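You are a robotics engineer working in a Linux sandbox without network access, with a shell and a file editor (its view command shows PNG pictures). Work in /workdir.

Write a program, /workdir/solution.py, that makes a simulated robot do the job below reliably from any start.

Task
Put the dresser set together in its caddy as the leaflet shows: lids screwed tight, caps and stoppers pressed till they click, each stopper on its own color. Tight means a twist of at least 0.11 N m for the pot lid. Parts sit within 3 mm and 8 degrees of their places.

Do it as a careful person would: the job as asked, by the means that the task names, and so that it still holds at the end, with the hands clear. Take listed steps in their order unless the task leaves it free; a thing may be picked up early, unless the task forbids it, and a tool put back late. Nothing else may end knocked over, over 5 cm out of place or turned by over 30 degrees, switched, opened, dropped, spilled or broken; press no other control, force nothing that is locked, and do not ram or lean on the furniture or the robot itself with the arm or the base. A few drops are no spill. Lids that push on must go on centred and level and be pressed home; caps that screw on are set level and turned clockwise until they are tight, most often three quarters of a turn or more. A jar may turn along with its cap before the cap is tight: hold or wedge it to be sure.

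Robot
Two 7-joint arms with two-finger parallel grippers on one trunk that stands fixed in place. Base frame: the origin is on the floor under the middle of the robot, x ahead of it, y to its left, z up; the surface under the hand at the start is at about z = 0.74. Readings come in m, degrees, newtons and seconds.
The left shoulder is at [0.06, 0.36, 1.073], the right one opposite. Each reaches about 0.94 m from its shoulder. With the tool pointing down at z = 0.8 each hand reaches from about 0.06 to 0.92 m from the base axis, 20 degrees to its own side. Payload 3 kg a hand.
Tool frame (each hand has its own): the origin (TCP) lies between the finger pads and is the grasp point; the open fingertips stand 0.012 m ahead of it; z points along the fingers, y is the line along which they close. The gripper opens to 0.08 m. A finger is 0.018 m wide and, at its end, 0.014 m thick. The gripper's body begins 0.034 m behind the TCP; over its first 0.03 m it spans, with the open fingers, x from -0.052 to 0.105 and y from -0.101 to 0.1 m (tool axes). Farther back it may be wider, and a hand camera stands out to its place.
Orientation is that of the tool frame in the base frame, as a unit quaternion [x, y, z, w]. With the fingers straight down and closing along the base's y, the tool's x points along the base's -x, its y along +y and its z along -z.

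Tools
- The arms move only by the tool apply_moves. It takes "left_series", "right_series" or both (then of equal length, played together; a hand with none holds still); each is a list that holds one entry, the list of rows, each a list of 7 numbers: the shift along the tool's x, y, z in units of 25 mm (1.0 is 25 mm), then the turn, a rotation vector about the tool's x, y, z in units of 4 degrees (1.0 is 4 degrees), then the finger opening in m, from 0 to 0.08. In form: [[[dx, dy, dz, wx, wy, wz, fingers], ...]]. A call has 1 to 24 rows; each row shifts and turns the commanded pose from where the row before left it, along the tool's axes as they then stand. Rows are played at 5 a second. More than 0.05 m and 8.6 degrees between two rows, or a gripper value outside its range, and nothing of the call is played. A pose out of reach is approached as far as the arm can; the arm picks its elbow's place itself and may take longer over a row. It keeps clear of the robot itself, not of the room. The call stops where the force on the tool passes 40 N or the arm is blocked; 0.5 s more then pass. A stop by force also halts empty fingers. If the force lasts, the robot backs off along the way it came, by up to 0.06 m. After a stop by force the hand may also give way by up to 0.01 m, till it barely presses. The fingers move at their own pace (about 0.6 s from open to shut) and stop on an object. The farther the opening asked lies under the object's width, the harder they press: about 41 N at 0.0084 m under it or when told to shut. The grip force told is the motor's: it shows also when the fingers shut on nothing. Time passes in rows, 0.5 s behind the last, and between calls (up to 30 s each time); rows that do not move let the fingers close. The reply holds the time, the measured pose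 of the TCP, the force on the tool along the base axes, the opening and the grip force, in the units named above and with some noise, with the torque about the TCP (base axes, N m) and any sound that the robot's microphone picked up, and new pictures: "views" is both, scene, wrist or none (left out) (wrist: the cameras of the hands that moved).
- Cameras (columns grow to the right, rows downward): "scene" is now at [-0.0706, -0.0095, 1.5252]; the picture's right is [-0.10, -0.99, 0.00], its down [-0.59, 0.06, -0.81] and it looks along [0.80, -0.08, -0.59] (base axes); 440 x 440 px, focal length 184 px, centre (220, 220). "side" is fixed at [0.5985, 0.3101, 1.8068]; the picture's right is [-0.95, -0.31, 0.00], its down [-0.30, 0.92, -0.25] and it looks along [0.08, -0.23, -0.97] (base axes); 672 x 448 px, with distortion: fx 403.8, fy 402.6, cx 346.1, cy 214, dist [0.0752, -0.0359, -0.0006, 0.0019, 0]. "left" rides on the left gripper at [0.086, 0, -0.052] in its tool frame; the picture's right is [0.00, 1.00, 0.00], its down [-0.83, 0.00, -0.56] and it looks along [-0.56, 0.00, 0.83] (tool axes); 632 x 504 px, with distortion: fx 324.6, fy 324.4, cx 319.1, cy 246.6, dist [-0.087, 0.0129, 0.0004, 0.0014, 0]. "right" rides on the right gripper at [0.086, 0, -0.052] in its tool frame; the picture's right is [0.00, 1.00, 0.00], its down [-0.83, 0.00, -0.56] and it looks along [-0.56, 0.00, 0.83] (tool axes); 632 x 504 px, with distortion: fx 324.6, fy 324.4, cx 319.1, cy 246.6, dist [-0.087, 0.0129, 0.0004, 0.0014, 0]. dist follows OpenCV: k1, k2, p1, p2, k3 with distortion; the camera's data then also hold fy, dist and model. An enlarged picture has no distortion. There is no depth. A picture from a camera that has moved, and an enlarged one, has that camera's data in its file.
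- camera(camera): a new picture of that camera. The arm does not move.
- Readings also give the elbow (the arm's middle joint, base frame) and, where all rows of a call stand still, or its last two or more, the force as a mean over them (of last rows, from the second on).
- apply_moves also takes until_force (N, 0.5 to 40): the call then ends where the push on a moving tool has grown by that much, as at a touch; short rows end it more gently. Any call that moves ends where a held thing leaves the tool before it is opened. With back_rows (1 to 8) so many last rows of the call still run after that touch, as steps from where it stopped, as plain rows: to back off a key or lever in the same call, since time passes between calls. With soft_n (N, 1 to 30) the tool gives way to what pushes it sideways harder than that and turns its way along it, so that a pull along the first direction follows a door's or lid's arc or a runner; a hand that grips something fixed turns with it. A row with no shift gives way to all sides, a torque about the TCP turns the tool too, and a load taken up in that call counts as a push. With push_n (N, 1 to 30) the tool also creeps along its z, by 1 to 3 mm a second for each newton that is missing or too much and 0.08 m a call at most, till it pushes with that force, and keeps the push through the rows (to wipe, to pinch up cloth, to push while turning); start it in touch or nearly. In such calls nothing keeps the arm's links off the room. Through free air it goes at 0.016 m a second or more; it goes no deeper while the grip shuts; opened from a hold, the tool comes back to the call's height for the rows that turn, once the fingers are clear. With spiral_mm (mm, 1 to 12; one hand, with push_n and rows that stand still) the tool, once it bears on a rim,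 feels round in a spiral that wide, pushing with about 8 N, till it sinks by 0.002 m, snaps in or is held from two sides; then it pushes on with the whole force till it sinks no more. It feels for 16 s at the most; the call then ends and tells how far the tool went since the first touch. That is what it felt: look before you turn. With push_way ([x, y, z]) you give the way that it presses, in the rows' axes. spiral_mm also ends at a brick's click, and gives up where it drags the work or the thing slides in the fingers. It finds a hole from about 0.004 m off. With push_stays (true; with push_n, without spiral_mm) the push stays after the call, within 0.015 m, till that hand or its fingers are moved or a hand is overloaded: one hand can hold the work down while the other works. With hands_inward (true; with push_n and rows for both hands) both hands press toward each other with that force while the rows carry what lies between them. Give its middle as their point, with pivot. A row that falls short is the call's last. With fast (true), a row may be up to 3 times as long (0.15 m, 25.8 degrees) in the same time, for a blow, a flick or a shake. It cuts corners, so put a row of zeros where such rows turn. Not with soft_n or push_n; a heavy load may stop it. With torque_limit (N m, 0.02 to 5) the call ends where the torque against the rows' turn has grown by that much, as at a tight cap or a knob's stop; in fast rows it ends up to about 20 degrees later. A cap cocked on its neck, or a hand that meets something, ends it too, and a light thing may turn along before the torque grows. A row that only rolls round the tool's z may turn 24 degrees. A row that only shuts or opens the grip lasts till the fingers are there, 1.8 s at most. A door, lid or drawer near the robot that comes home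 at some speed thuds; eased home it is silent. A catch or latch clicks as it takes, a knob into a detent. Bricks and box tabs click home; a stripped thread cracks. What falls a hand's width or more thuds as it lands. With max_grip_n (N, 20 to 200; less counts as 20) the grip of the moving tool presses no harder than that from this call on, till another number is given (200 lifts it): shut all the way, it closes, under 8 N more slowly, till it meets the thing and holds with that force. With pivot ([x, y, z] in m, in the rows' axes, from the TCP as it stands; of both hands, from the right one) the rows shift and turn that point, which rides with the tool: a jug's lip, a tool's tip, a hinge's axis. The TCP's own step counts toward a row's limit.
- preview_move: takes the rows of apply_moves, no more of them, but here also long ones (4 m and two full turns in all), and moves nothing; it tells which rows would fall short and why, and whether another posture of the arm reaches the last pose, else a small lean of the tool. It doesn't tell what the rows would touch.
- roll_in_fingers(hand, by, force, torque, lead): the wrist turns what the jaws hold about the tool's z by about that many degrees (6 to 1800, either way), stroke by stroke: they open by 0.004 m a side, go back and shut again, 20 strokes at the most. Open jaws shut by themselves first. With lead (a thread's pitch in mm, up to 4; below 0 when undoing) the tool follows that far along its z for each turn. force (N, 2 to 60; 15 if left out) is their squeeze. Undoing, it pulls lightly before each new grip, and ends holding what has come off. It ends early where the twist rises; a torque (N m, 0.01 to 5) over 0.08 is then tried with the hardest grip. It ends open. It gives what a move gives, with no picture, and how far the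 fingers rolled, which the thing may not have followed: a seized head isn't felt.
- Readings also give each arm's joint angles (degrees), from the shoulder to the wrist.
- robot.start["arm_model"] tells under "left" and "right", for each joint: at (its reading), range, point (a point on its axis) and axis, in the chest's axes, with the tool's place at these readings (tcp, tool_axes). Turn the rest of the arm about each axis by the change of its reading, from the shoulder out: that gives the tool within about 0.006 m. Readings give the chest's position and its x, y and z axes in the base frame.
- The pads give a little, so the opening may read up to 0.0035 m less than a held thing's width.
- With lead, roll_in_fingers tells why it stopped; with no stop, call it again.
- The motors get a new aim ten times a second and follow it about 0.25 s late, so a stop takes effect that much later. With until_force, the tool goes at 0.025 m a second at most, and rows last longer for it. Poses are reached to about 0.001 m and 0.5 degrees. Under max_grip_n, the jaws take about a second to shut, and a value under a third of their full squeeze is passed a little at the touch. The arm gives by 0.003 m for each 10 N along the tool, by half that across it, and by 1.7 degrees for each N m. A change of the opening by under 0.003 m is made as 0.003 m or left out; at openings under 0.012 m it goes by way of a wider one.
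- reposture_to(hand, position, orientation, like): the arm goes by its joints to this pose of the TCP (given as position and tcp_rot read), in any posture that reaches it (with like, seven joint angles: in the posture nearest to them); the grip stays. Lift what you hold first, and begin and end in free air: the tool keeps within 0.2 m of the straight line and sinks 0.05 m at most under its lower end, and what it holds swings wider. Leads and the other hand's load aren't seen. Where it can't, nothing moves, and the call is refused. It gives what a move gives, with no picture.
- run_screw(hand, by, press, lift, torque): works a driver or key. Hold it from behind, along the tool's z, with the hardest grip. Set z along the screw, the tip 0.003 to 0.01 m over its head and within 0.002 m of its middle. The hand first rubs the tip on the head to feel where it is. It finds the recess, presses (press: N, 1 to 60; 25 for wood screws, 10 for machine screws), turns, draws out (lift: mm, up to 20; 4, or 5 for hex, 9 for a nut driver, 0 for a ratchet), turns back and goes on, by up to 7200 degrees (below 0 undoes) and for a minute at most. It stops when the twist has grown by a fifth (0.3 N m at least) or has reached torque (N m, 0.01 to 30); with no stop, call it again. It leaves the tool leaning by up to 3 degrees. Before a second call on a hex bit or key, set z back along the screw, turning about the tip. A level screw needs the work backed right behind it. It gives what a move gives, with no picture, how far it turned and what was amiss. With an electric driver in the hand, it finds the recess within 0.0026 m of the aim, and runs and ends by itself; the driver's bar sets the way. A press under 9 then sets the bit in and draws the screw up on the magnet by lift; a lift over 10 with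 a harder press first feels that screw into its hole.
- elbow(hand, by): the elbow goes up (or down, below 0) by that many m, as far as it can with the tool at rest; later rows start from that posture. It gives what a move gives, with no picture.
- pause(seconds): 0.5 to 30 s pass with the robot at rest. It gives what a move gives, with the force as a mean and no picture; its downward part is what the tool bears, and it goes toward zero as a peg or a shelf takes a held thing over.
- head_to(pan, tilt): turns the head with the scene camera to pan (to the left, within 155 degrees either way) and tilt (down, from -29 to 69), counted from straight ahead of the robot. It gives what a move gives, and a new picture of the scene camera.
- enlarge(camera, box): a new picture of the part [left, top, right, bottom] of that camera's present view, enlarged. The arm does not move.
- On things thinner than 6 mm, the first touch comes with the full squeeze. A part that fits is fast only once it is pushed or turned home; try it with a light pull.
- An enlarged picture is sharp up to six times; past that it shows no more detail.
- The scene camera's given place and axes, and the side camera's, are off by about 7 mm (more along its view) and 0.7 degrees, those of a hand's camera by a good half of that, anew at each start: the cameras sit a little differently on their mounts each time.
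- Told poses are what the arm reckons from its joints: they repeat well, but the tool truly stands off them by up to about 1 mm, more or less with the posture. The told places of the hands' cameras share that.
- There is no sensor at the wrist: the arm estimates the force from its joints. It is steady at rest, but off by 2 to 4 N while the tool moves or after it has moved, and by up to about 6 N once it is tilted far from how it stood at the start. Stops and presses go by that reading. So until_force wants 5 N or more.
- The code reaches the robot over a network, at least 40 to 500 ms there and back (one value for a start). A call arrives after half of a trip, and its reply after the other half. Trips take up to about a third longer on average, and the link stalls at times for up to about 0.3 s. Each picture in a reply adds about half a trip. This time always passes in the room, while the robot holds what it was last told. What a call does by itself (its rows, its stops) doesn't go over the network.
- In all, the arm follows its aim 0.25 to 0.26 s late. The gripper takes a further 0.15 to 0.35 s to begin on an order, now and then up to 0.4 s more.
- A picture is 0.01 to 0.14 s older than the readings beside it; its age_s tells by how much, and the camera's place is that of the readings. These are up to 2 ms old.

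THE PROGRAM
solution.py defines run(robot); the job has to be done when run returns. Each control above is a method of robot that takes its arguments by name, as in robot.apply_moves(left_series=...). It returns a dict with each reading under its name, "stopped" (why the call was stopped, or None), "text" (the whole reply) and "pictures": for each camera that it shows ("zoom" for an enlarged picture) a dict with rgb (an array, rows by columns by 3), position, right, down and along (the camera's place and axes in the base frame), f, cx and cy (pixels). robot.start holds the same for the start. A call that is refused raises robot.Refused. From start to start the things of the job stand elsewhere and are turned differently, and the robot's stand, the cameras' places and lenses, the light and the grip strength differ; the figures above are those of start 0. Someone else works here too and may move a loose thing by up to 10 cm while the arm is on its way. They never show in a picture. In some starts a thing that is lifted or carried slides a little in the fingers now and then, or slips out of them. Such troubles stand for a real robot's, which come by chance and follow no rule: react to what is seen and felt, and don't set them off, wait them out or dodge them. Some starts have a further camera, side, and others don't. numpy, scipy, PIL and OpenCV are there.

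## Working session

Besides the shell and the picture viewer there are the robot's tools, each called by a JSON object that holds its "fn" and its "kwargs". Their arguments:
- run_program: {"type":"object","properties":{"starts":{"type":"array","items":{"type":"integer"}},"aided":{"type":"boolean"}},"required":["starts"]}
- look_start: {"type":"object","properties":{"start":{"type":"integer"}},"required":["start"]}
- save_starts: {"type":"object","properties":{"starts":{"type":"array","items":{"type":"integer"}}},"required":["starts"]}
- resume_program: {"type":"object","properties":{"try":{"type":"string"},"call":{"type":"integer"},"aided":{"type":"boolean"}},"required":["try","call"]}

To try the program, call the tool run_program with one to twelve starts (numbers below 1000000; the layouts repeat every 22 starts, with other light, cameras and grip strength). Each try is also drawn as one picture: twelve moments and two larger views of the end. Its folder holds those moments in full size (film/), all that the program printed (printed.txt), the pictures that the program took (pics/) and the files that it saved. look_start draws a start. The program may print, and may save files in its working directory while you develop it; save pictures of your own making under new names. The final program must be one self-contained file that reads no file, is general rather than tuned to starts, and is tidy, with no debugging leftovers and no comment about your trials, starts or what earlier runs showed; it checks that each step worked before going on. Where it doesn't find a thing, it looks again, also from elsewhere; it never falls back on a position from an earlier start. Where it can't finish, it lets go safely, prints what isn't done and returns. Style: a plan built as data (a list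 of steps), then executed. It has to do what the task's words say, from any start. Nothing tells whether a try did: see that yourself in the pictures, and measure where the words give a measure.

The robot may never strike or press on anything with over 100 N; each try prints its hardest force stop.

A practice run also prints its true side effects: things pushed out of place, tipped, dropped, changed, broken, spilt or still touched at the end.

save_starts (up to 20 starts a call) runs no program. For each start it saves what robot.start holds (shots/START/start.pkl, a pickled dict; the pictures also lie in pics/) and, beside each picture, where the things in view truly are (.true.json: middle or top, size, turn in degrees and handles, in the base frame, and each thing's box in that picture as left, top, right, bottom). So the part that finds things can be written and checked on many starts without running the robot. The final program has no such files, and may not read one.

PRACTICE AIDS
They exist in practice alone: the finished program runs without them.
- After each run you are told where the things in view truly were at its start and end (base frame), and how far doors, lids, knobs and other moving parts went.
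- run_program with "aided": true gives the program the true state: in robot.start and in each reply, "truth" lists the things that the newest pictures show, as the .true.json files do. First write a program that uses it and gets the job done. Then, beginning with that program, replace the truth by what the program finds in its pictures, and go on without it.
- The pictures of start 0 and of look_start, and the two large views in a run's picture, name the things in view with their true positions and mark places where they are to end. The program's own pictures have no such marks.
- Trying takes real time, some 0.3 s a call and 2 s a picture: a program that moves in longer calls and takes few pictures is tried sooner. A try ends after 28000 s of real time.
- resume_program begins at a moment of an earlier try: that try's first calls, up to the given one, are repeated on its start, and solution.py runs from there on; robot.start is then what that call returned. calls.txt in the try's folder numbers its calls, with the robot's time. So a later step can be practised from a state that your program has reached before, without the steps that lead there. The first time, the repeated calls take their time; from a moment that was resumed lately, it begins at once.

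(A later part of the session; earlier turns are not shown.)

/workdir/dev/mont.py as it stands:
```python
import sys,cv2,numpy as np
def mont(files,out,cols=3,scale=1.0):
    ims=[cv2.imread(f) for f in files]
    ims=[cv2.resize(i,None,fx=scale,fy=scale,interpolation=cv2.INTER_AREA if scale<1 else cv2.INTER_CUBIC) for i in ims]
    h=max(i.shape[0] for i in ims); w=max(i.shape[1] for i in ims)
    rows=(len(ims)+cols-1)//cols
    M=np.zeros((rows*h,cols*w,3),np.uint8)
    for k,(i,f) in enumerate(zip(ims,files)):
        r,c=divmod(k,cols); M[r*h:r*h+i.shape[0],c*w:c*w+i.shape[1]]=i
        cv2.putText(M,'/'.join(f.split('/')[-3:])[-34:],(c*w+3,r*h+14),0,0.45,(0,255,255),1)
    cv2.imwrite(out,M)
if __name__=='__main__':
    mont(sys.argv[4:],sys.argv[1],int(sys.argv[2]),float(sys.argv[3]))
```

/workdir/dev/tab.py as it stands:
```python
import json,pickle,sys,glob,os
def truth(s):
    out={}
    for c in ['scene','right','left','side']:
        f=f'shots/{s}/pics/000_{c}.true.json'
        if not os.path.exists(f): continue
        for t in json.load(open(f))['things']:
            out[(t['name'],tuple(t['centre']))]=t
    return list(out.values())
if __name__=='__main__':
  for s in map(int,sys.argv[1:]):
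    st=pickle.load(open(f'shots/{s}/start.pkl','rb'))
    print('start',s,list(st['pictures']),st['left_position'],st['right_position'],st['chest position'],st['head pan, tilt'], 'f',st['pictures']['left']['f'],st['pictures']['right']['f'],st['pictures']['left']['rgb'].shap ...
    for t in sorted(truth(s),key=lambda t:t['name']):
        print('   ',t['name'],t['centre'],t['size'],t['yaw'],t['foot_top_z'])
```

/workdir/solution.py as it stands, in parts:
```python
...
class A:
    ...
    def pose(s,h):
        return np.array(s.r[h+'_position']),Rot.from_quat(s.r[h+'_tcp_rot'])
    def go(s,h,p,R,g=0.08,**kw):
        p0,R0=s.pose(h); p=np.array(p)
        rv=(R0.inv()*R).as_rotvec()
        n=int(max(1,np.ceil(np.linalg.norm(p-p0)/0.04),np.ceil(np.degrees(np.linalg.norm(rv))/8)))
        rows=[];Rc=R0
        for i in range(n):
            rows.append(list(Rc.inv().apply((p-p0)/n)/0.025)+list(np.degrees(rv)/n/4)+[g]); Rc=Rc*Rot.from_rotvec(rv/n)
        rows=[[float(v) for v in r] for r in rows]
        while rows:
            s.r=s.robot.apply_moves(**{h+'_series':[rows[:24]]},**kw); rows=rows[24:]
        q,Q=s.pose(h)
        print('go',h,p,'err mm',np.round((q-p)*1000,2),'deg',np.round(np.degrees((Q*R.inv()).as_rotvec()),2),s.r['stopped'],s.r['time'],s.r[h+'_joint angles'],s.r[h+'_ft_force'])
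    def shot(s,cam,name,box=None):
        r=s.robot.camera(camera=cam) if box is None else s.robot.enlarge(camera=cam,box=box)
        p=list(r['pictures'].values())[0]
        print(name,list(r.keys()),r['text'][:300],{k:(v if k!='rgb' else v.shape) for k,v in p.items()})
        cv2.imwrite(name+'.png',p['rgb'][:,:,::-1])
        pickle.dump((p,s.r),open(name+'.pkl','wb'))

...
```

View /workdir/view/a.png

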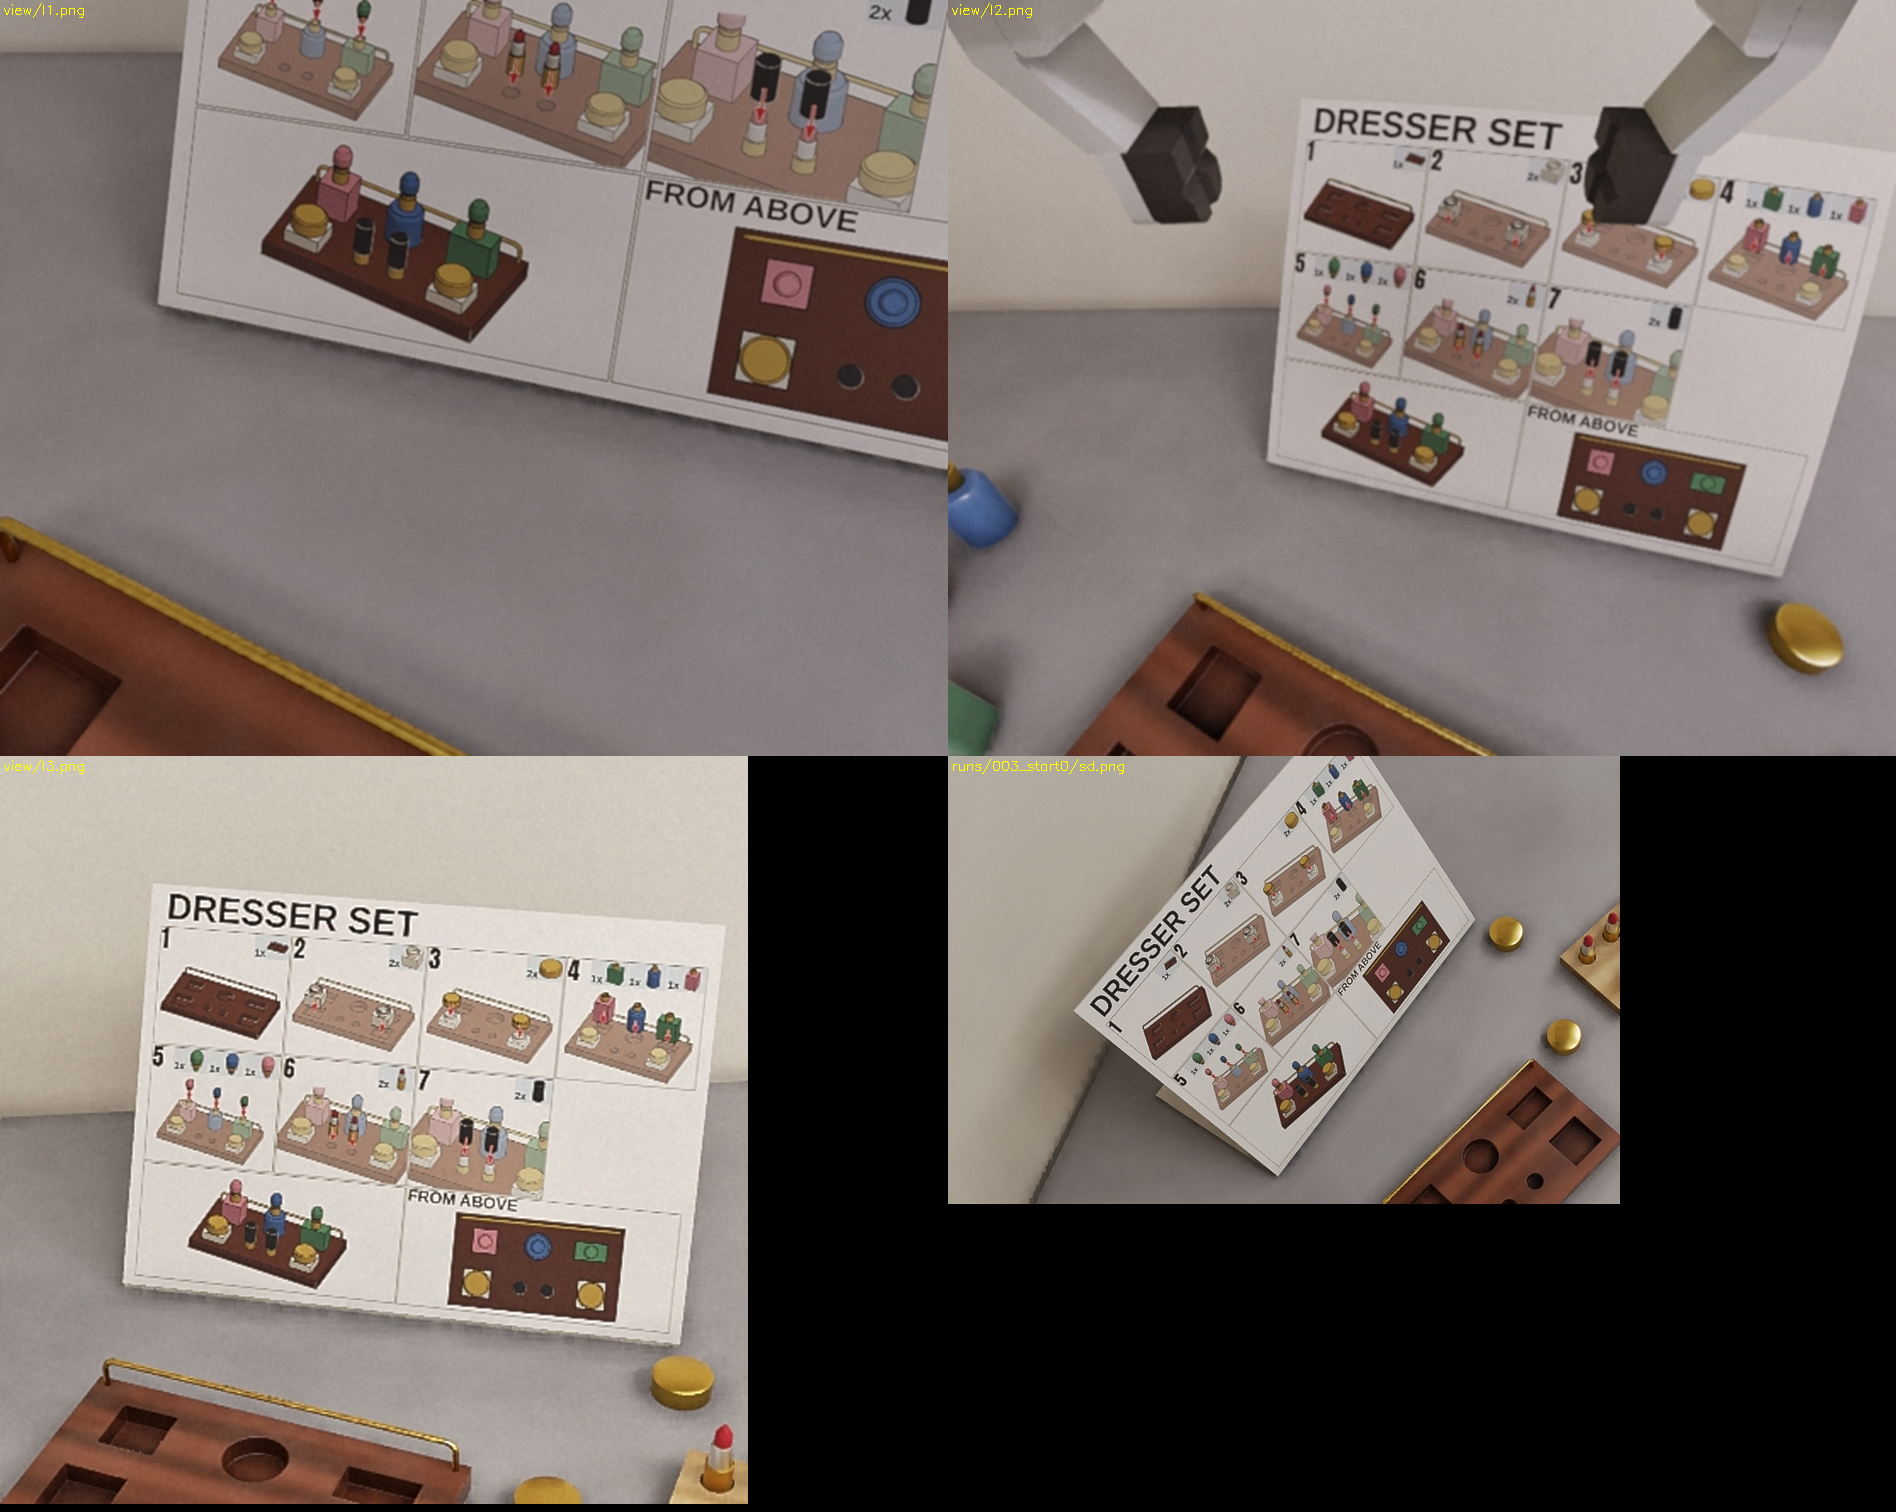

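View /workdir/view/b.png

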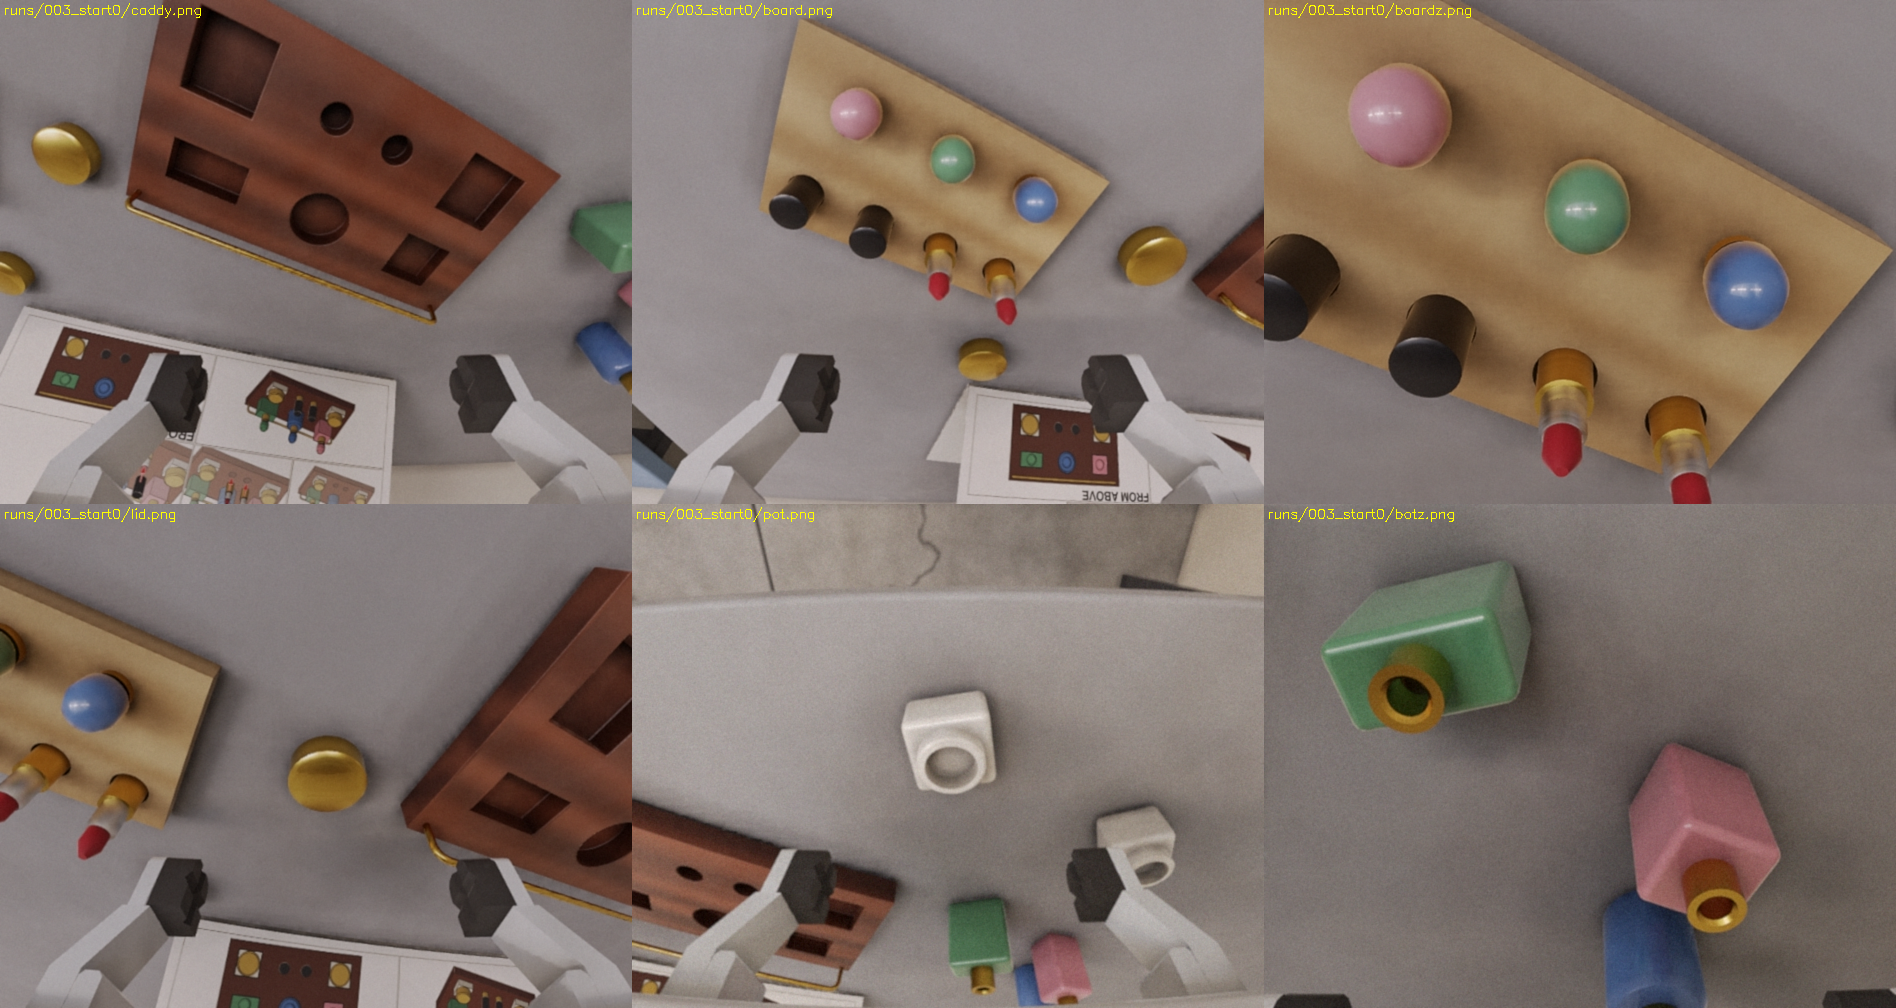

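```bash
cd /workdir; python3 - <<'E'
import sys; sys.path.insert(0,'dev')
from tab import *
import numpy as np
L=np.array([0.06,0.36]);R=np.array([0.06,-0.36])
nm={(0.038,0.038,0.071):'pink',(0.042,0.042,0.071):'blue',(0.05,0.028,0.071):'green'}
for s in range(22):
    T=truth(s); o=[]
    c=[t for t in T if t['name']=='dresser caddy'][0]
    a=np.radians(c['yaw']); ex=np.array([np.cos(a),np.sin(a)]); ey=np.array([-ex[1],ex[0]]); C=np.array(c['centre'][:2])
    for t in sorted(T,key=lambda t:t['name']):
        p=np.array(t['centre'][:2])
        if t['name']=='scent bottle': o.append(f"{nm[tuple(t['size'])][0]}({p[0]:.2f},{p[1]:.2f},{t['yaw']+90:.0f}) {np.linalg.norm(p-L):.3f}")
        if t['name']=='cream pot': o.append(f"P{np.linalg.norm(p-L):.3f}")
        if t['name']=='pot lid': o.append(f"L({p[0]:.2f},{p[1]:.2f}){np.linalg.norm(p-R):.3f}")
    print(s,' '.join(o))
    o=[]
    for n,u,v in [('potL',-0.09,-0.035),('potR',0.09,-0.035),('pink',-0.085,0.032),('blue',0,0.032),('green',0.085,0.032),('lipL',-0.022,-0.04),('lipR',0.022,-0.04)]:
        p=C+u*ex+v*ey; o.append(f"{n} {np.linalg.norm(p-L):.3f}/{np.linalg.norm(p-R):.3f}")
    print('       yaw',c['yaw']+90,' '.join(o))
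E
```

```text
0 P0.564 P0.634 L(0.74,-0.19)0.705 L(0.86,-0.30)0.801 p(0.87,0.32,-24) 0.812 b(0.94,0.31,-3) 0.886 g(0.80,0.23,12) 0.747
       yaw -26.0 potL 0.752/0.848 potR 0.754/0.699 pink 0.818/0.880 blue 0.815/0.811 green 0.820/0.746 lipL 0.743/0.787 lipR 0.743/0.751
1 P0.572 P0.526 L(0.82,-0.23)0.768 L(0.83,-0.31)0.775 p(0.77,0.32,-16) 0.707 b(0.76,0.42,7) 0.705 g(0.80,0.21,-37) 0.751
       yaw -1.0 potL 0.783/0.830 potR 0.867/0.754 pink 0.848/0.886 blue 0.881/0.849 green 0.922/0.819 lipL 0.807/0.793 lipR 0.828/0.774
2 P0.677 P0.683 L(0.81,-0.28)0.756 L(0.79,-0.37)0.730 p(0.86,0.18,-19) 0.824 b(0.90,0.34,20) 0.835 g(0.79,0.21,29) 0.746
       yaw -9.0 potL 0.726/0.798 potR 0.789/0.691 pink 0.792/0.846 blue 0.816/0.796 green 0.848/0.751 lipL 0.741/0.750 lipR 0.756/0.724
3 P0.605 P0.611 L(0.84,-0.27)0.783 L(0.92,-0.24)0.866 p(0.84,0.26,32) 0.783 b(0.76,0.42,-3) 0.705 g(0.74,0.23,-7) 0.697
       yaw 5.0 potL 0.766/0.819 potR 0.866/0.758 pink 0.828/0.878 blue 0.869/0.847 green 0.917/0.825 lipL 0.797/0.787 lipR 0.821/0.772
4 P0.662 P0.547 L(0.89,-0.24)0.841 L(0.81,-0.25)0.761 p(0.78,0.28,8) 0.725 b(0.94,0.28,-2) 0.880 g(0.91,0.17,-38) 0.876
       yaw -20.0 potL 0.727/0.800 potR 0.758/0.665 pink 0.795/0.838 blue 0.804/0.775 green 0.821/0.718 lipL 0.729/0.743 lipR 0.737/0.710
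5 P0.594 P0.512 L(0.80,-0.22)0.753 L(0.85,-0.32)0.791 p(0.81,0.33,37) 0.746 b(0.90,0.37,16) 0.842 g(0.81,0.21,-8) 0.762
       yaw 11.0 potL 0.712/0.808 potR 0.823/0.753 pink 0.772/0.868 blue 0.818/0.840 green 0.870/0.820 lipL 0.747/0.778 lipR 0.774/0.765
6 P0.552 P0.606 L(0.87,-0.26)0.815 L(0.81,-0.35)0.752 p(0.76,0.23,-21) 0.707 b(0.76,0.30,-4) 0.701 g(0.84,0.19,-37) 0.796
       yaw 25.0 potL 0.690/0.723 potR 0.841/0.721 pink 0.736/0.789 blue 0.802/0.783 green 0.872/0.787 lipL 0.743/0.712 lipR 0.780/0.711
7 P0.631 P0.604 L(0.93,-0.25)0.880 L(0.82,-0.30)0.759 p(0.76,0.30,-28) 0.697 b(0.75,0.38,-10) 0.693 g(0.78,0.21,15) 0.736
       yaw 16.0 potL 0.692/0.752 potR 0.823/0.717 pink 0.746/0.814 blue 0.802/0.795 green 0.863/0.784 lipL 0.736/0.729 lipR 0.768/0.720
8 P0.592 P0.563 L(0.80,-0.24)0.748 L(0.84,-0.36)0.782 p(0.90,0.28,-19) 0.842 b(0.76,0.34,-16) 0.696 g(0.75,0.24,23) 0.699
       yaw -5.0 potL 0.737/0.830 potR 0.804/0.731 pink 0.803/0.880 blue 0.829/0.833 green 0.862/0.793 lipL 0.754/0.785 lipR 0.770/0.760
9 P0.663 P0.595 L(0.80,-0.24)0.751 L(0.79,-0.38)0.730 p(0.84,0.17,-24) 0.799 b(0.89,0.30,29) 0.827 g(0.91,0.22,35) 0.865
       yaw 18.0 potL 0.728/0.776 potR 0.862/0.753 pink 0.782/0.840 blue 0.839/0.826 green 0.901/0.820 lipL 0.773/0.758 lipR 0.806/0.752
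10 P0.617 P0.546 L(0.86,-0.20)0.817 L(0.87,-0.33)0.811 p(0.82,0.30,24) 0.759 b(0.76,0.42,5) 0.703 g(0.74,0.21,-10) 0.700
       yaw -18.0 potL 0.742/0.825 potR 0.774/0.695 pink 0.809/0.865 blue 0.819/0.805 green 0.837/0.749 lipL 0.744/0.770 lipR 0.752/0.738
11 P0.657 P0.568 L(0.82,-0.27)0.763 L(0.75,-0.35)0.692 p(0.78,0.30,31) 0.725 b(0.74,0.40,11) 0.686 g(0.89,0.23,2) 0.838
       yaw 6.0 potL 0.742/0.778 potR 0.851/0.722 pink 0.803/0.838 blue 0.848/0.809 green 0.899/0.788 lipL 0.776/0.748 lipR 0.803/0.734
12 P0.727 P0.552 L(0.89,-0.26)0.835 L(0.83,-0.39)0.770 p(0.76,0.33,-19) 0.705 b(0.94,0.32,-18) 0.886 g(0.93,0.11,-20) 0.900
       yaw 10.0 potL 0.743/0.785 potR 0.859/0.740 pink 0.802/0.846 blue 0.850/0.823 green 0.905/0.807 lipL 0.780/0.759 lipR 0.809/0.747
13 P0.558 P0.519 L(0.89,-0.26)0.833 L(0.84,-0.34)0.776 p(0.77,0.32,-13) 0.709 b(0.91,0.36,-8) 0.854 g(0.83,0.22,-19) 0.781
       yaw -10.0 potL 0.772/0.823 potR 0.832/0.720 pink 0.839/0.872 blue 0.861/0.824 green 0.891/0.781 lipL 0.786/0.777 lipR 0.800/0.751
14 P0.562 P0.636 L(0.76,-0.21)0.714 L(0.92,-0.35)0.859 p(0.77,0.22,-28) 0.724 b(0.71,0.41,39) 0.654 g(0.86,0.21,-12) 0.818
       yaw -28.0 potL 0.749/0.828 potR 0.750/0.677 pink 0.815/0.859 blue 0.811/0.789 green 0.816/0.723 lipL 0.739/0.767 lipR 0.739/0.730
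15 P0.573 P0.600 L(0.89,-0.18)0.847 L(0.82,-0.34)0.759 p(0.75,0.31,-31) 0.693 b(0.86,0.41,0) 0.801 g(0.94,0.21,-5) 0.898
       yaw -16.0 potL 0.748/0.848 potR 0.780/0.720 pink 0.815/0.889 blue 0.825/0.830 green 0.843/0.775 lipL 0.750/0.794 lipR 0.758/0.762
16 P0.549 P0.724 L(0.80,-0.27)0.748 L(0.85,-0.34)0.794 p(0.78,0.34,21) 0.717 b(0.94,0.39,34) 0.877 g(0.90,0.22,29) 0.853
       yaw 0.0 potL 0.712/0.821 potR 0.792/0.732 pink 0.777/0.874 blue 0.808/0.831 green 0.847/0.795 lipL 0.734/0.779 lipR 0.753/0.757
17 P0.583 P0.733 L(0.72,-0.26)0.668 L(0.83,-0.36)0.774 p(0.88,0.33,20) 0.824 b(0.93,0.26,-25) 0.873 g(0.77,0.15,-24) 0.738
       yaw -14.0 potL 0.770/0.815 potR 0.821/0.701 pink 0.837/0.861 blue 0.855/0.808 green 0.881/0.761 lipL 0.780/0.765 lipR 0.792/0.737
18 P0.644 P0.654 L(0.86,-0.24)0.814 L(0.83,-0.36)0.768 p(0.87,0.22,11) 0.822 b(0.88,0.33,4) 0.824 g(0.75,0.18,-27) 0.716
       yaw 10.0 potL 0.721/0.760 potR 0.840/0.713 pink 0.778/0.821 blue 0.829/0.796 green 0.884/0.780 lipL 0.759/0.733 lipR 0.788/0.721
19 P0.763 P0.697 L(0.82,-0.25)0.765 L(0.81,-0.38)0.751 p(0.88,0.33,-5) 0.823 b(0.88,0.42,-10) 0.817 g(0.88,0.19,14) 0.834
       yaw 23.0 potL 0.719/0.752 potR 0.865/0.746 pink 0.768/0.817 blue 0.831/0.811 green 0.898/0.813 lipL 0.770/0.740 lipR 0.805/0.738
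20 P0.604 P0.587 L(0.88,-0.28)0.825 L(0.84,-0.38)0.782 p(0.80,0.26,6) 0.750 b(0.74,0.42,-36) 0.688 g(0.79,0.17,-4) 0.749
       yaw 13.0 potL 0.712/0.768 potR 0.835/0.727 pink 0.769/0.830 blue 0.821/0.808 green 0.878/0.794 lipL 0.752/0.743 lipR 0.782/0.733
21 P0.570 P0.660 L(0.85,-0.19)0.812 L(0.92,-0.27)0.861 p(0.85,0.30,-17) 0.797 b(0.85,0.41,17) 0.788 g(0.79,0.23,-34) 0.740
       yaw 8.0 potL 0.688/0.778 potR 0.796/0.713 pink 0.749/0.836 blue 0.793/0.804 green 0.844/0.779 lipL 0.722/0.745 lipR 0.748/0.728
```

```bash
cd /workdir; cat > dev/base0.py <<'E'
import numpy as np, pickle, cv2
from scipy.spatial.transform import Rotation as Rot
np.set_printoptions(suppress=True,precision=4,linewidth=200)
def down(yaw=0., pitch=0., flip=False):
    R=Rot.from_euler('z',yaw,degrees=True)*Rot.from_euler('y',-pitch,degrees=True)*Rot.from_quat([0,1,0,0])
    return R*Rot.from_euler('z',180,degrees=True) if flip else R

class A:
    def __init__(s,robot):
        s.robot=robot; s.r=robot.start; s.n=0
        s.cmd={h:s.pose(h) for h in ('left','right')}; s.g={'left':0.08,'right':0.08}
    def pose(s,h):
        return np.array(s.r[h+'_position']),Rot.from_quat(s.r[h+'_tcp_rot'])
    def rep(s,h,tag=''):
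        q,Q=s.pose(h); p,R=s.cmd[h]
        print(tag,h,q,'err',np.round((q-p)*1000,1),np.round(np.degrees((Q*R.inv()).as_rotvec()),2),s.r['stopped'],'t',s.r['time'],'F',s.r[h+'_ft_force'],'T',s.r[h+'_ft_torque'],'g',s.r[h+'_opening'],s.r[h+'_grasp_force'],'q',s.r[h+'_joint angles'])
        ex=[l for l in s.r['text'].split('\n') if not l.startswith(('time','left_','right_','chest','head pan')) and 'joints allow' not in l]
        if ex: print('     >>',ex)
    def go(s,h,p=None,R=None,g=None,step=0.04,hold=0,tag='go',**kw):
        p0,R0=s.cmd[h]; p=p0 if p is None else np.array(p,float); R=R0 if R is None else R
        if g is not None: s.g[h]=g
        rv=(R0.inv()*R).as_rotvec()
        n=int(max(1,np.ceil(np.linalg.norm(p-p0)/step),np.ceil(np.degrees(np.linalg.norm(rv))/8)))
        rows=[];Rc=R0
        for i in range(n):
            rows.append(list(Rc.inv().apply((p-p0)/n)/0.025)+list(np.degrees(rv)/n/4)+[s.g[h]]); Rc=Rc*Rot.from_rotvec(rv/n)
        rows+= [[0]*6+[s.g[h]]]*hold
        rows=[[float(v) for v in r] for r in rows]
        while rows:
            s.r=s.robot.apply_moves(**{h+'_series':[rows[:24]]},**kw); rows=rows[24:]
            if s.r['stopped']: break
        s.cmd[h]=(p,R); s.rep(h,tag)
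        if s.r['stopped']: s.cmd[h]=s.pose(h)
    def shot(s,cam,name,box=None):
        r=s.robot.camera(camera=cam) if box is None else s.robot.enlarge(camera=cam,box=[int(b) for b in box])
        p=list(r['pictures'].values())[0]
        cv2.imwrite(name+'.png',p['rgb'][:,:,::-1])
        pickle.dump((p,{k:v for k,v in s.r.items() if k!='pictures'},cam,r.get('truth')),open(name+'.pkl','wb'))
        return r
    def zoom(s,cam,name,P,z):
        p=s.robot.start['pictures'][cam]
        tp,R=s.pose(cam); q=R.inv().apply(np.array(P)-tp)-[0.086,0,-0.052]
        x,y,d=q[1],q@[-0.827,0,-0.562],q@[-0.562,0,0.827]
        u,v=319+324*x/d,247+324*y/d
        w,hh=316/z,252/z
        u=np.clip(u,w,632-w);v=np.clip(v,hh,504-hh)
        return s.shot(cam,name,[u-w,v-hh,u+w,v+hh])
E
cat dev/base0.py > solution.py; cat >> solution.py <<'E'
def run(robot):
    a=A(robot)
    a.go('left',[0.55,0.25,1.0],down())
    for i in range(3): a.go('left',tag='zero')
    for i in range(5): a.go('left',a.cmd['left'][0]+[0.0003,0,0],tag='x.3')
    for i in range(5): a.go('left',a.cmd['left'][0]+[0,-0.0005,0],tag='y-.5')
    a.go('left',[0.65,0.15,0.9],down(),hold=2)
    a.go('left',tag='zero')
    a.r=robot.pause(seconds=2); a.rep('left','pause')
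    a.go('left',[0.65,0.15,0.88],down(),step=0.005,hold=2)
    a.go('left',[0.65,0.15,0.9],down(),step=0.005,hold=2)
    # look at the right gripper with the left camera
    a.go('right',[0.55,-0.12,0.97],down())
    a.go('left',[0.55,0.16,1.03],down(-90,50))
    a.shot('left','g_y0')
    for k,yaw in enumerate([45,90]):
        a.go('right',R=down(yaw)); a.shot('left',f'g_y{yaw}')
    a.go('right',g=0.03,hold=3); a.shot('left','g_y90_30'); a.zoom('left','g_y90_30z',a.pose('right')[0]+[0,0,0.02],3)
    a.shot('right','own30')
    a.go('right',g=0.0,hold=3); a.shot('right','own0')
    a.go('right',R=down(0)); a.zoom('left','g_y0z',a.pose('right')[0]+[0,0,0.02],3)
    a.go('right',R=down(-90),g=0.08);a.shot('left','g_ym90')
    a.go('left',[0.55,0.30,1.03],down(0,0))
    a.go('right',R=down(0))
    # side views
    a.go('left',[0.52,0.21,0.95],down(0,45))
    a.go('left',[0.55,0.21,0.85],down(0,45))
    a.zoom('left','s_pot',[0.604,0.21,0.76],2.5)
    a.zoom('left','s_green',[0.796,0.234,0.775],4)
    a.go('left',[0.55,0.21,0.97])
    a.go('left',[0.80,0.32,0.97],down(0,40))
    a.go('left',[0.80,0.32,0.89],down(0,40))
    a.zoom('left','s_pink',[0.89,0.32,0.775],2.5)
    a.go('left',[0.6,0.32,1.0],down())
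    a.go('right',[0.58,-0.34,0.97],down(-20,45))
    a.go('right',[0.58,-0.31,0.85],down(-20,45))
    a.zoom('right','s_board',[0.69,-0.345,0.77],2)
    a.zoom('right','s_stop',[0.665,-0.333,0.77],6)
    a.zoom('right','s_lip',[0.748,-0.301,0.775],6)
    a.zoom('right','s_lid',[0.744,-0.189,0.748],6)
    a.go('right',[0.58,-0.34,0.97])
E
```

```text
(no output)
```

{"fn": "run_program", "kwargs": {"starts": [0], "aided": true}}

```text
start 0: the program ran to its end; ended at 66 s after 54 calls; force stops 0; side effects: none; picture: runs/004_start0/film.png
truly, at the start (base frame, m): dresser caddy middle [0.76, 0.01, 0.764], turned -116.0 degrees; scent bottle middle [0.871, 0.32, 0.775], turned -114.0 degrees; scent bottle middle [0.944, 0.306, 0.775], turned -93.0 degrees; scent bottle middle [0.796, 0.234, 0.775], turned -78.0 degrees; cream pot middle [0.604, 0.21, 0.76], turned -81.0 degrees; open lipstick middle [0.748, -0.301, 0.773], turned -117.0 degrees; cream pot middle [0.694, 0.342, 0.76], turned -74.0 degrees; open lipstick middle [0.728, -0.34, 0.773], turned -117.0 degrees; bottle stopper middle [0.642, -0.378, 0.765], turned -117.0 degrees; bottle stopper middle [0.687, -0.288, 0.765], turned -117.0 degrees; bottle stopper middle [0.665, -0.333, 0.765], turned -117.0 degrees; pot lid middle [0.744, -0.189, 0.748], turned -62.0 degrees; lipstick cap middle [0.709, -0.38, 0.763], turned -117.0 degrees; pot lid middle [0.859, -0.305, 0.748], turned -85.0 degrees; lipstick cap middle [0.689, -0.419, 0.763], turned -117.0 degrees; stopper board middle [0.692, -0.346, 0.748], turned -117.0 degrees
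truly, at the end (base frame, m): dresser caddy middle [0.76, 0.01, 0.764], turned -116.0 degrees; scent bottle middle [0.871, 0.32, 0.775], turned -114.0 degrees; scent bottle middle [0.944, 0.306, 0.775], turned -93.0 degrees; scent bottle middle [0.796, 0.234, 0.775], turned -78.0 degrees; cream pot middle [0.604, 0.21, 0.76], turned -81.0 degrees; open lipstick middle [0.748, -0.301, 0.773], turned -117.0 degrees; cream pot middle [0.694, 0.342, 0.76], turned -74.0 degrees; open lipstick middle [0.728, -0.34, 0.773], turned -117.0 degrees; bottle stopper middle [0.642, -0.378, 0.765], turned -117.0 degrees; bottle stopper middle [0.687, -0.288, 0.765], turned -117.0 degrees; bottle stopper middle [0.665, -0.333, 0.765], turned -117.0 degrees; pot lid middle [0.744, -0.189, 0.748], turned -62.0 degrees; lipstick cap middle [0.709, -0.38, 0.763], turned -117.0 degrees; pot lid middle [0.859, -0.305, 0.748], turned -85.0 degrees; lipstick cap middle [0.689, -0.419, 0.763], turned -117.0 degrees; stopper board middle [0.692, -0.346, 0.748], turned -117.0 degrees
.6, -0.4] T [-0.07, -0.02, 0.02] g 0.0 32.3 q [17.0, 6.8, 9.1, 126.0, -1.4, 47.2, 27.2]
go right [ 0.5498 -0.1205  0.97  ] err [-0.2 -0.5  0. ] [-0.16 -0.   -0.16] None t 41.3 F [0.4, 0.9, -0.7] T [0.07, 0.05, 0.02] g 0.0798 0.1 q [22.0, 6.8, 4.1, 125.9, -0.8, 47.3, 116.9]
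go left [0.5509 0.2997 1.0305] err [ 0.9 -0.3  0.5] [0.23 0.23 0.23] None t 44.8 F [-1.4, -1.2, 0.3] T [0.0, -0.31, 0.16] g 0.08 0.1 q [-33.6, -8.1, 39.9, 132.0, 6.1, 54.6, 2.6]
go right [ 0.5498 -0.1203  0.9701] err [-0.2 -0.3  0.1] [0.11 0.   0.11] None t 47.8 F [0.5, 0.5, -0.4] T [0.01, 0.07, -0.03] g 0.0798 0.1 q [16.7, 6.9, 9.4, 126.0, -1.4, 47.2, 27.0]
go left [0.5199 0.2094 0.9497] err [-0.1 -0.6 -0.3] [ 0.19 -0.03 -0.17] None t 49.8 F [-2.0, -2.0, -0.5] T [-0.05, -0.21, 0.14] g 0.08 0.1 q [-71.4, -20.0, 96.9, 161.7, 7.1, -23.9, 25.4]
go left [0.539  0.2096 0.8883] err [-11.   -0.4  38.3] [0.21 0.23 0.09] None t 51.0 F [-3.5, -3.8, 0.0] T [-0.04, -0.42, 0.45] g 0.08 0.2 q [-98.2, -31.5, 120.6, 156.3, -3.7, -32.6, 39.9]
     >> ['left hand out of reach, approached as far as the arm can: row 2 (row 2: joint 6 at its end (1 is at the shoulder); short by 0.006 m and 0.0 degrees)']
go left [0.5388 0.209  1.0081] err [-11.2  -1.   38.1] [ 0.15  0.33 -0.06] None t 52.7 F [-3.2, -4.1, -0.9] T [0.18, -0.26, 0.38] g 0.08 0.1 q [-47.1, -19.9, 69.2, 158.5, 3.5, -12.2, 24.1]
go left [0.7885 0.3186 1.0083] err [-11.5  -1.4  38.3] [ 0.08  0.27 -0.22] None t 54.9 F [-2.1, -3.1, 1.0] T [0.07, -0.28, 0.28] g 0.08 0.0 q [-156.9, -25.4, 161.2, 110.9, 23.5, 5.8, -13.9]
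go left [0.7888 0.3196 0.9282] err [-11.2  -0.4  38.2] [ 0.19  0.12 -0.18] None t 56.0 F [-2.3, -0.7, -1.3] T [-0.16, -0.3, 0.25] g 0.08 0.0 q [-156.4, -35.2, 164.2, 106.6, 53.7, 0.2, -40.1]
go left [0.5887 0.3182 1.0382] err [-11.3  -1.8  38.2] [ 0.11 -0.23  0.11] None t 58.1 F [-1.7, -1.7, 1.1] T [0.31, -0.11, 0.2] g 0.08 0.1 q [-100.2, 4.0, 105.5, 124.9, -4.8, 56.0, 8.0]
go right [ 0.5795 -0.34    0.9698] err [-0.5  0.  -0.2] [0.   0.1  0.16] None t 61.9 F [0.0, -1.5, -2.7] T [0.02, -0.08, 0.01] g 0.0798 0.1 q [91.9, 22.4, -81.6, 154.6, 14.2, -15.9, 23.4]
go right [ 0.5804 -0.3107  0.8495] err [ 0.4 -0.7 -0.5] [-0.12  0.01  0.13] None t 63.4 F [-1.0, -1.1, -1.7] T [0.08, -0.12, 0.05] g 0.0798 0.1 q [63.6, 38.6, -47.7, 149.7, 11.7, -29.8, 38.9]
go right [ 0.5802 -0.3407  0.9695] err [ 0.2 -0.7 -0.5] [ 0.03 -0.01  0.07] None t 65.7 F [-1.1, -1.6, -2.0] T [0.04, -0.13, -0.02] g 0.0798 0.0 q [91.2, 21.8, -80.0, 154.3, 18.4, -16.2, 19.9]
```

```bash
cd /workdir; head -24 runs/004_start0/printed.txt | cut -c1-170; d=runs/004_start0; python3 dev/mont.py view/a.png 3 1 $d/{g_y0,g_y45,g_y90,g_y90_30z,g_y0z,g_ym90,own30,own0}.png;  python3 dev/mont.py view/b.png 3 1 $d/s_*.png
```

```text
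go left [0.5505 0.2504 0.9998] err [ 0.5  0.4 -0.2] [-0.11  0.    0.  ] None t 1.0 F [-1.6, -1.7, 0.6] T [0.17, -0.34, 0.14] g 0.08 0.1 q [9.5, -2.6, 3.1, 132.9, 0.3, 49.
zero left [0.5503 0.2494 0.9998] err [ 0.3 -0.6 -0.2] [0.   0.11 0.11] None t 1.8 F [-2.5, -2.2, 1.3] T [0.13, -0.35, 0.13] g 0.08 0.0 q [9.5, -2.6, 3.2, 132.8, 0.2, 49.8
zero left [0.5503 0.2495 0.9998] err [ 0.3 -0.5 -0.2] [0.   0.11 0.11] None t 2.7 F [-2.6, -2.2, 1.2] T [0.12, -0.36, 0.14] g 0.08 0.0 q [9.5, -2.5, 3.2, 132.8, 0.2, 49.8
zero left [0.5503 0.2495 0.9998] err [ 0.3 -0.5 -0.2] [0.   0.11 0.11] None t 3.5 F [-2.7, -2.1, 1.2] T [0.12, -0.36, 0.14] g 0.08 0.1 q [9.5, -2.6, 3.2, 132.8, 0.2, 49.8
x.3 left [0.5504 0.2495 0.9998] err [ 0.1 -0.5 -0.2] [0.   0.11 0.11] None t 4.3 F [-2.6, -2.2, 1.2] T [0.13, -0.35, 0.15] g 0.08 0.2 q [9.5, -2.6, 3.2, 132.8, 0.2, 49.8,
x.3 left [0.5504 0.2495 0.9998] err [-0.2 -0.5 -0.2] [0.   0.11 0.11] None t 5.2 F [-2.6, -2.1, 1.3] T [0.12, -0.37, 0.14] g 0.08 0.1 q [9.5, -2.6, 3.2, 132.8, 0.2, 49.8,
x.3 left [0.5513 0.2493 1.    ] err [ 0.4 -0.7  0. ] [0.   0.11 0.11] None t 6.0 F [-2.3, -0.7, 1.1] T [-0.12, -0.19, 0.04] g 0.08 0.0 q [9.5, -2.4, 3.2, 132.6, 0.2, 49.8
x.3 left [0.5512 0.2494 1.    ] err [ 0.  -0.6  0. ] [0.   0.   0.11] None t 6.8 F [-2.4, -0.7, 1.1] T [-0.12, -0.19, 0.04] g 0.08 0.1 q [9.5, -2.4, 3.2, 132.6, 0.2, 49.8
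x.3 left [0.5512 0.2493 1.    ] err [-0.3 -0.7  0. ] [0.   0.11 0.11] None t 7.6 F [-2.5, -0.7, 1.2] T [-0.12, -0.2, 0.04] g 0.08 0.0 q [9.5, -2.4, 3.2, 132.6, 0.2, 49.8,
y-.5 left [0.5512 0.2493 1.    ] err [-0.3 -0.2  0. ] [0.   0.11 0.11] None t 8.5 F [-2.4, -0.6, 1.2] T [-0.12, -0.19, 0.04] g 0.08 0.0 q [9.5, -2.4, 3.2, 132.6, 0.2, 49.
y-.5 left [0.5512 0.2493 1.    ] err [-0.3  0.3  0. ] [0.   0.11 0.11] None t 9.3 F [-2.4, -0.7, 1.1] T [-0.11, -0.19, 0.05] g 0.08 0.2 q [9.5, -2.4, 3.2, 132.6, 0.2, 49.
y-.5 left [0.5521 0.248  0.9998] err [ 0.6 -0.5 -0.2] [0.   0.11 0.11] None t 10.1 F [-1.7, -0.7, 0.3] T [-0.14, -0.26, 0.15] g 0.08 0.0 q [9.6, -2.2, 3.3, 132.4, 0.2, 49
y-.5 left [0.552  0.2481 0.9999] err [ 0.5  0.1 -0.1] [0.   0.   0.11] None t 11.0 F [-1.6, -0.7, 0.5] T [-0.14, -0.25, 0.15] g 0.08 0.1 q [9.5, -2.2, 3.2, 132.4, 0.2, 49
y-.5 left [0.552  0.247  0.9999] err [ 0.5 -0.5 -0.1] [0.   0.   0.11] None t 11.8 F [-1.2, -0.3, 0.1] T [-0.06, -0.16, 0.19] g 0.08 0.1 q [9.6, -2.2, 3.3, 132.4, 0.2, 49
go left [0.6494 0.1498 0.8999] err [-0.6 -0.2 -0.1] [0.   0.11 0.11] None t 13.8 F [-1.8, -0.2, 1.4] T [0.09, -0.23, 0.07] g 0.08 0.0 q [14.6, 25.5, 5.4, 110.1, -3.3, 44.
zero left [0.6502 0.1497 0.8998] err [ 0.2 -0.3 -0.2] [0.   0.   0.11] None t 14.7 F [-1.8, -2.0, 0.8] T [0.22, -0.19, 0.17] g 0.08 0.0 q [14.6, 25.6, 5.4, 109.9, -3.3, 4
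pause left [0.6502 0.1497 0.8998] err [ 0.2 -0.3 -0.2] [0.   0.   0.11] None t 17.3 F [-1.7, -2.0, 0.7] T [0.21, -0.19, 0.18] g 0.08 0.1 q [14.6, 25.6, 5.4, 109.9, -3.3, 
go left [0.6499 0.1494 0.8798] err [-0.1 -0.6 -0.2] [0.   0.   0.11] None t 19.3 F [-1.4, -1.0, -0.8] T [0.0, -0.15, 0.08] g 0.08 0.2 q [14.7, 27.6, 5.2, 110.2, -3.6, 42.
go left [0.6496 0.1497 0.8997] err [-0.4 -0.3 -0.3] [0.   0.   0.11] None t 21.4 F [-1.4, -1.7, 0.8] T [0.24, -0.25, 0.2] g 0.08 0.0 q [14.6, 25.6, 5.4, 110.0, -3.3, 44.6
go right [ 0.5497 -0.1201  0.9701] err [-0.3 -0.1  0.1] [-0.11 -0.11  0.  ] None t 22.8 F [0.4, 0.6, 0.6] T [-0.02, 0.0, 0.14] g 0.08 0.1 q [17.4, 6.9, 8.8, 125.9, -1.6, 
go left [0.5493 0.16   1.0306] err [-0.7  0.   0.6] [ 0.13 -0.15  0.07] None t 26.0 F [-2.9, -1.0, -3.4] T [-0.38, -0.37, 0.23] g 0.08 0.1 q [-18.2, -1.2, 27.7, 132.5, 62
go right [ 0.5498 -0.1203  0.9702] err [-0.2 -0.3  0.2] [0.   0.   0.18] None t 28.1 F [0.2, 0.6, 0.1] T [0.04, -0.03, 0.1] g 0.08 0.1 q [14.7, 6.9, 11.5, 125.9, -1.9, 47
go right [ 0.5497 -0.1202  0.9701] err [-0.3 -0.2  0.1] [-0.08  0.08  0.32] None t 30.1 F [0.8, 0.7, 0.1] T [-0.01, 0.02, 0.02] g 0.08 0.1 q [12.0, 7.0, 14.3, 125.8, -2.4
go right [ 0.5497 -0.1201  0.9701] err [-0.3 -0.1  0.1] [-0.08  0.08  0.16] None t 32.4 F [0.8, 0.6, 0.0] T [0.0, 0.02, 0.03] g 0.0296 0.2 q [12.0, 7.0, 14.3, 125.8, -2.4
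```

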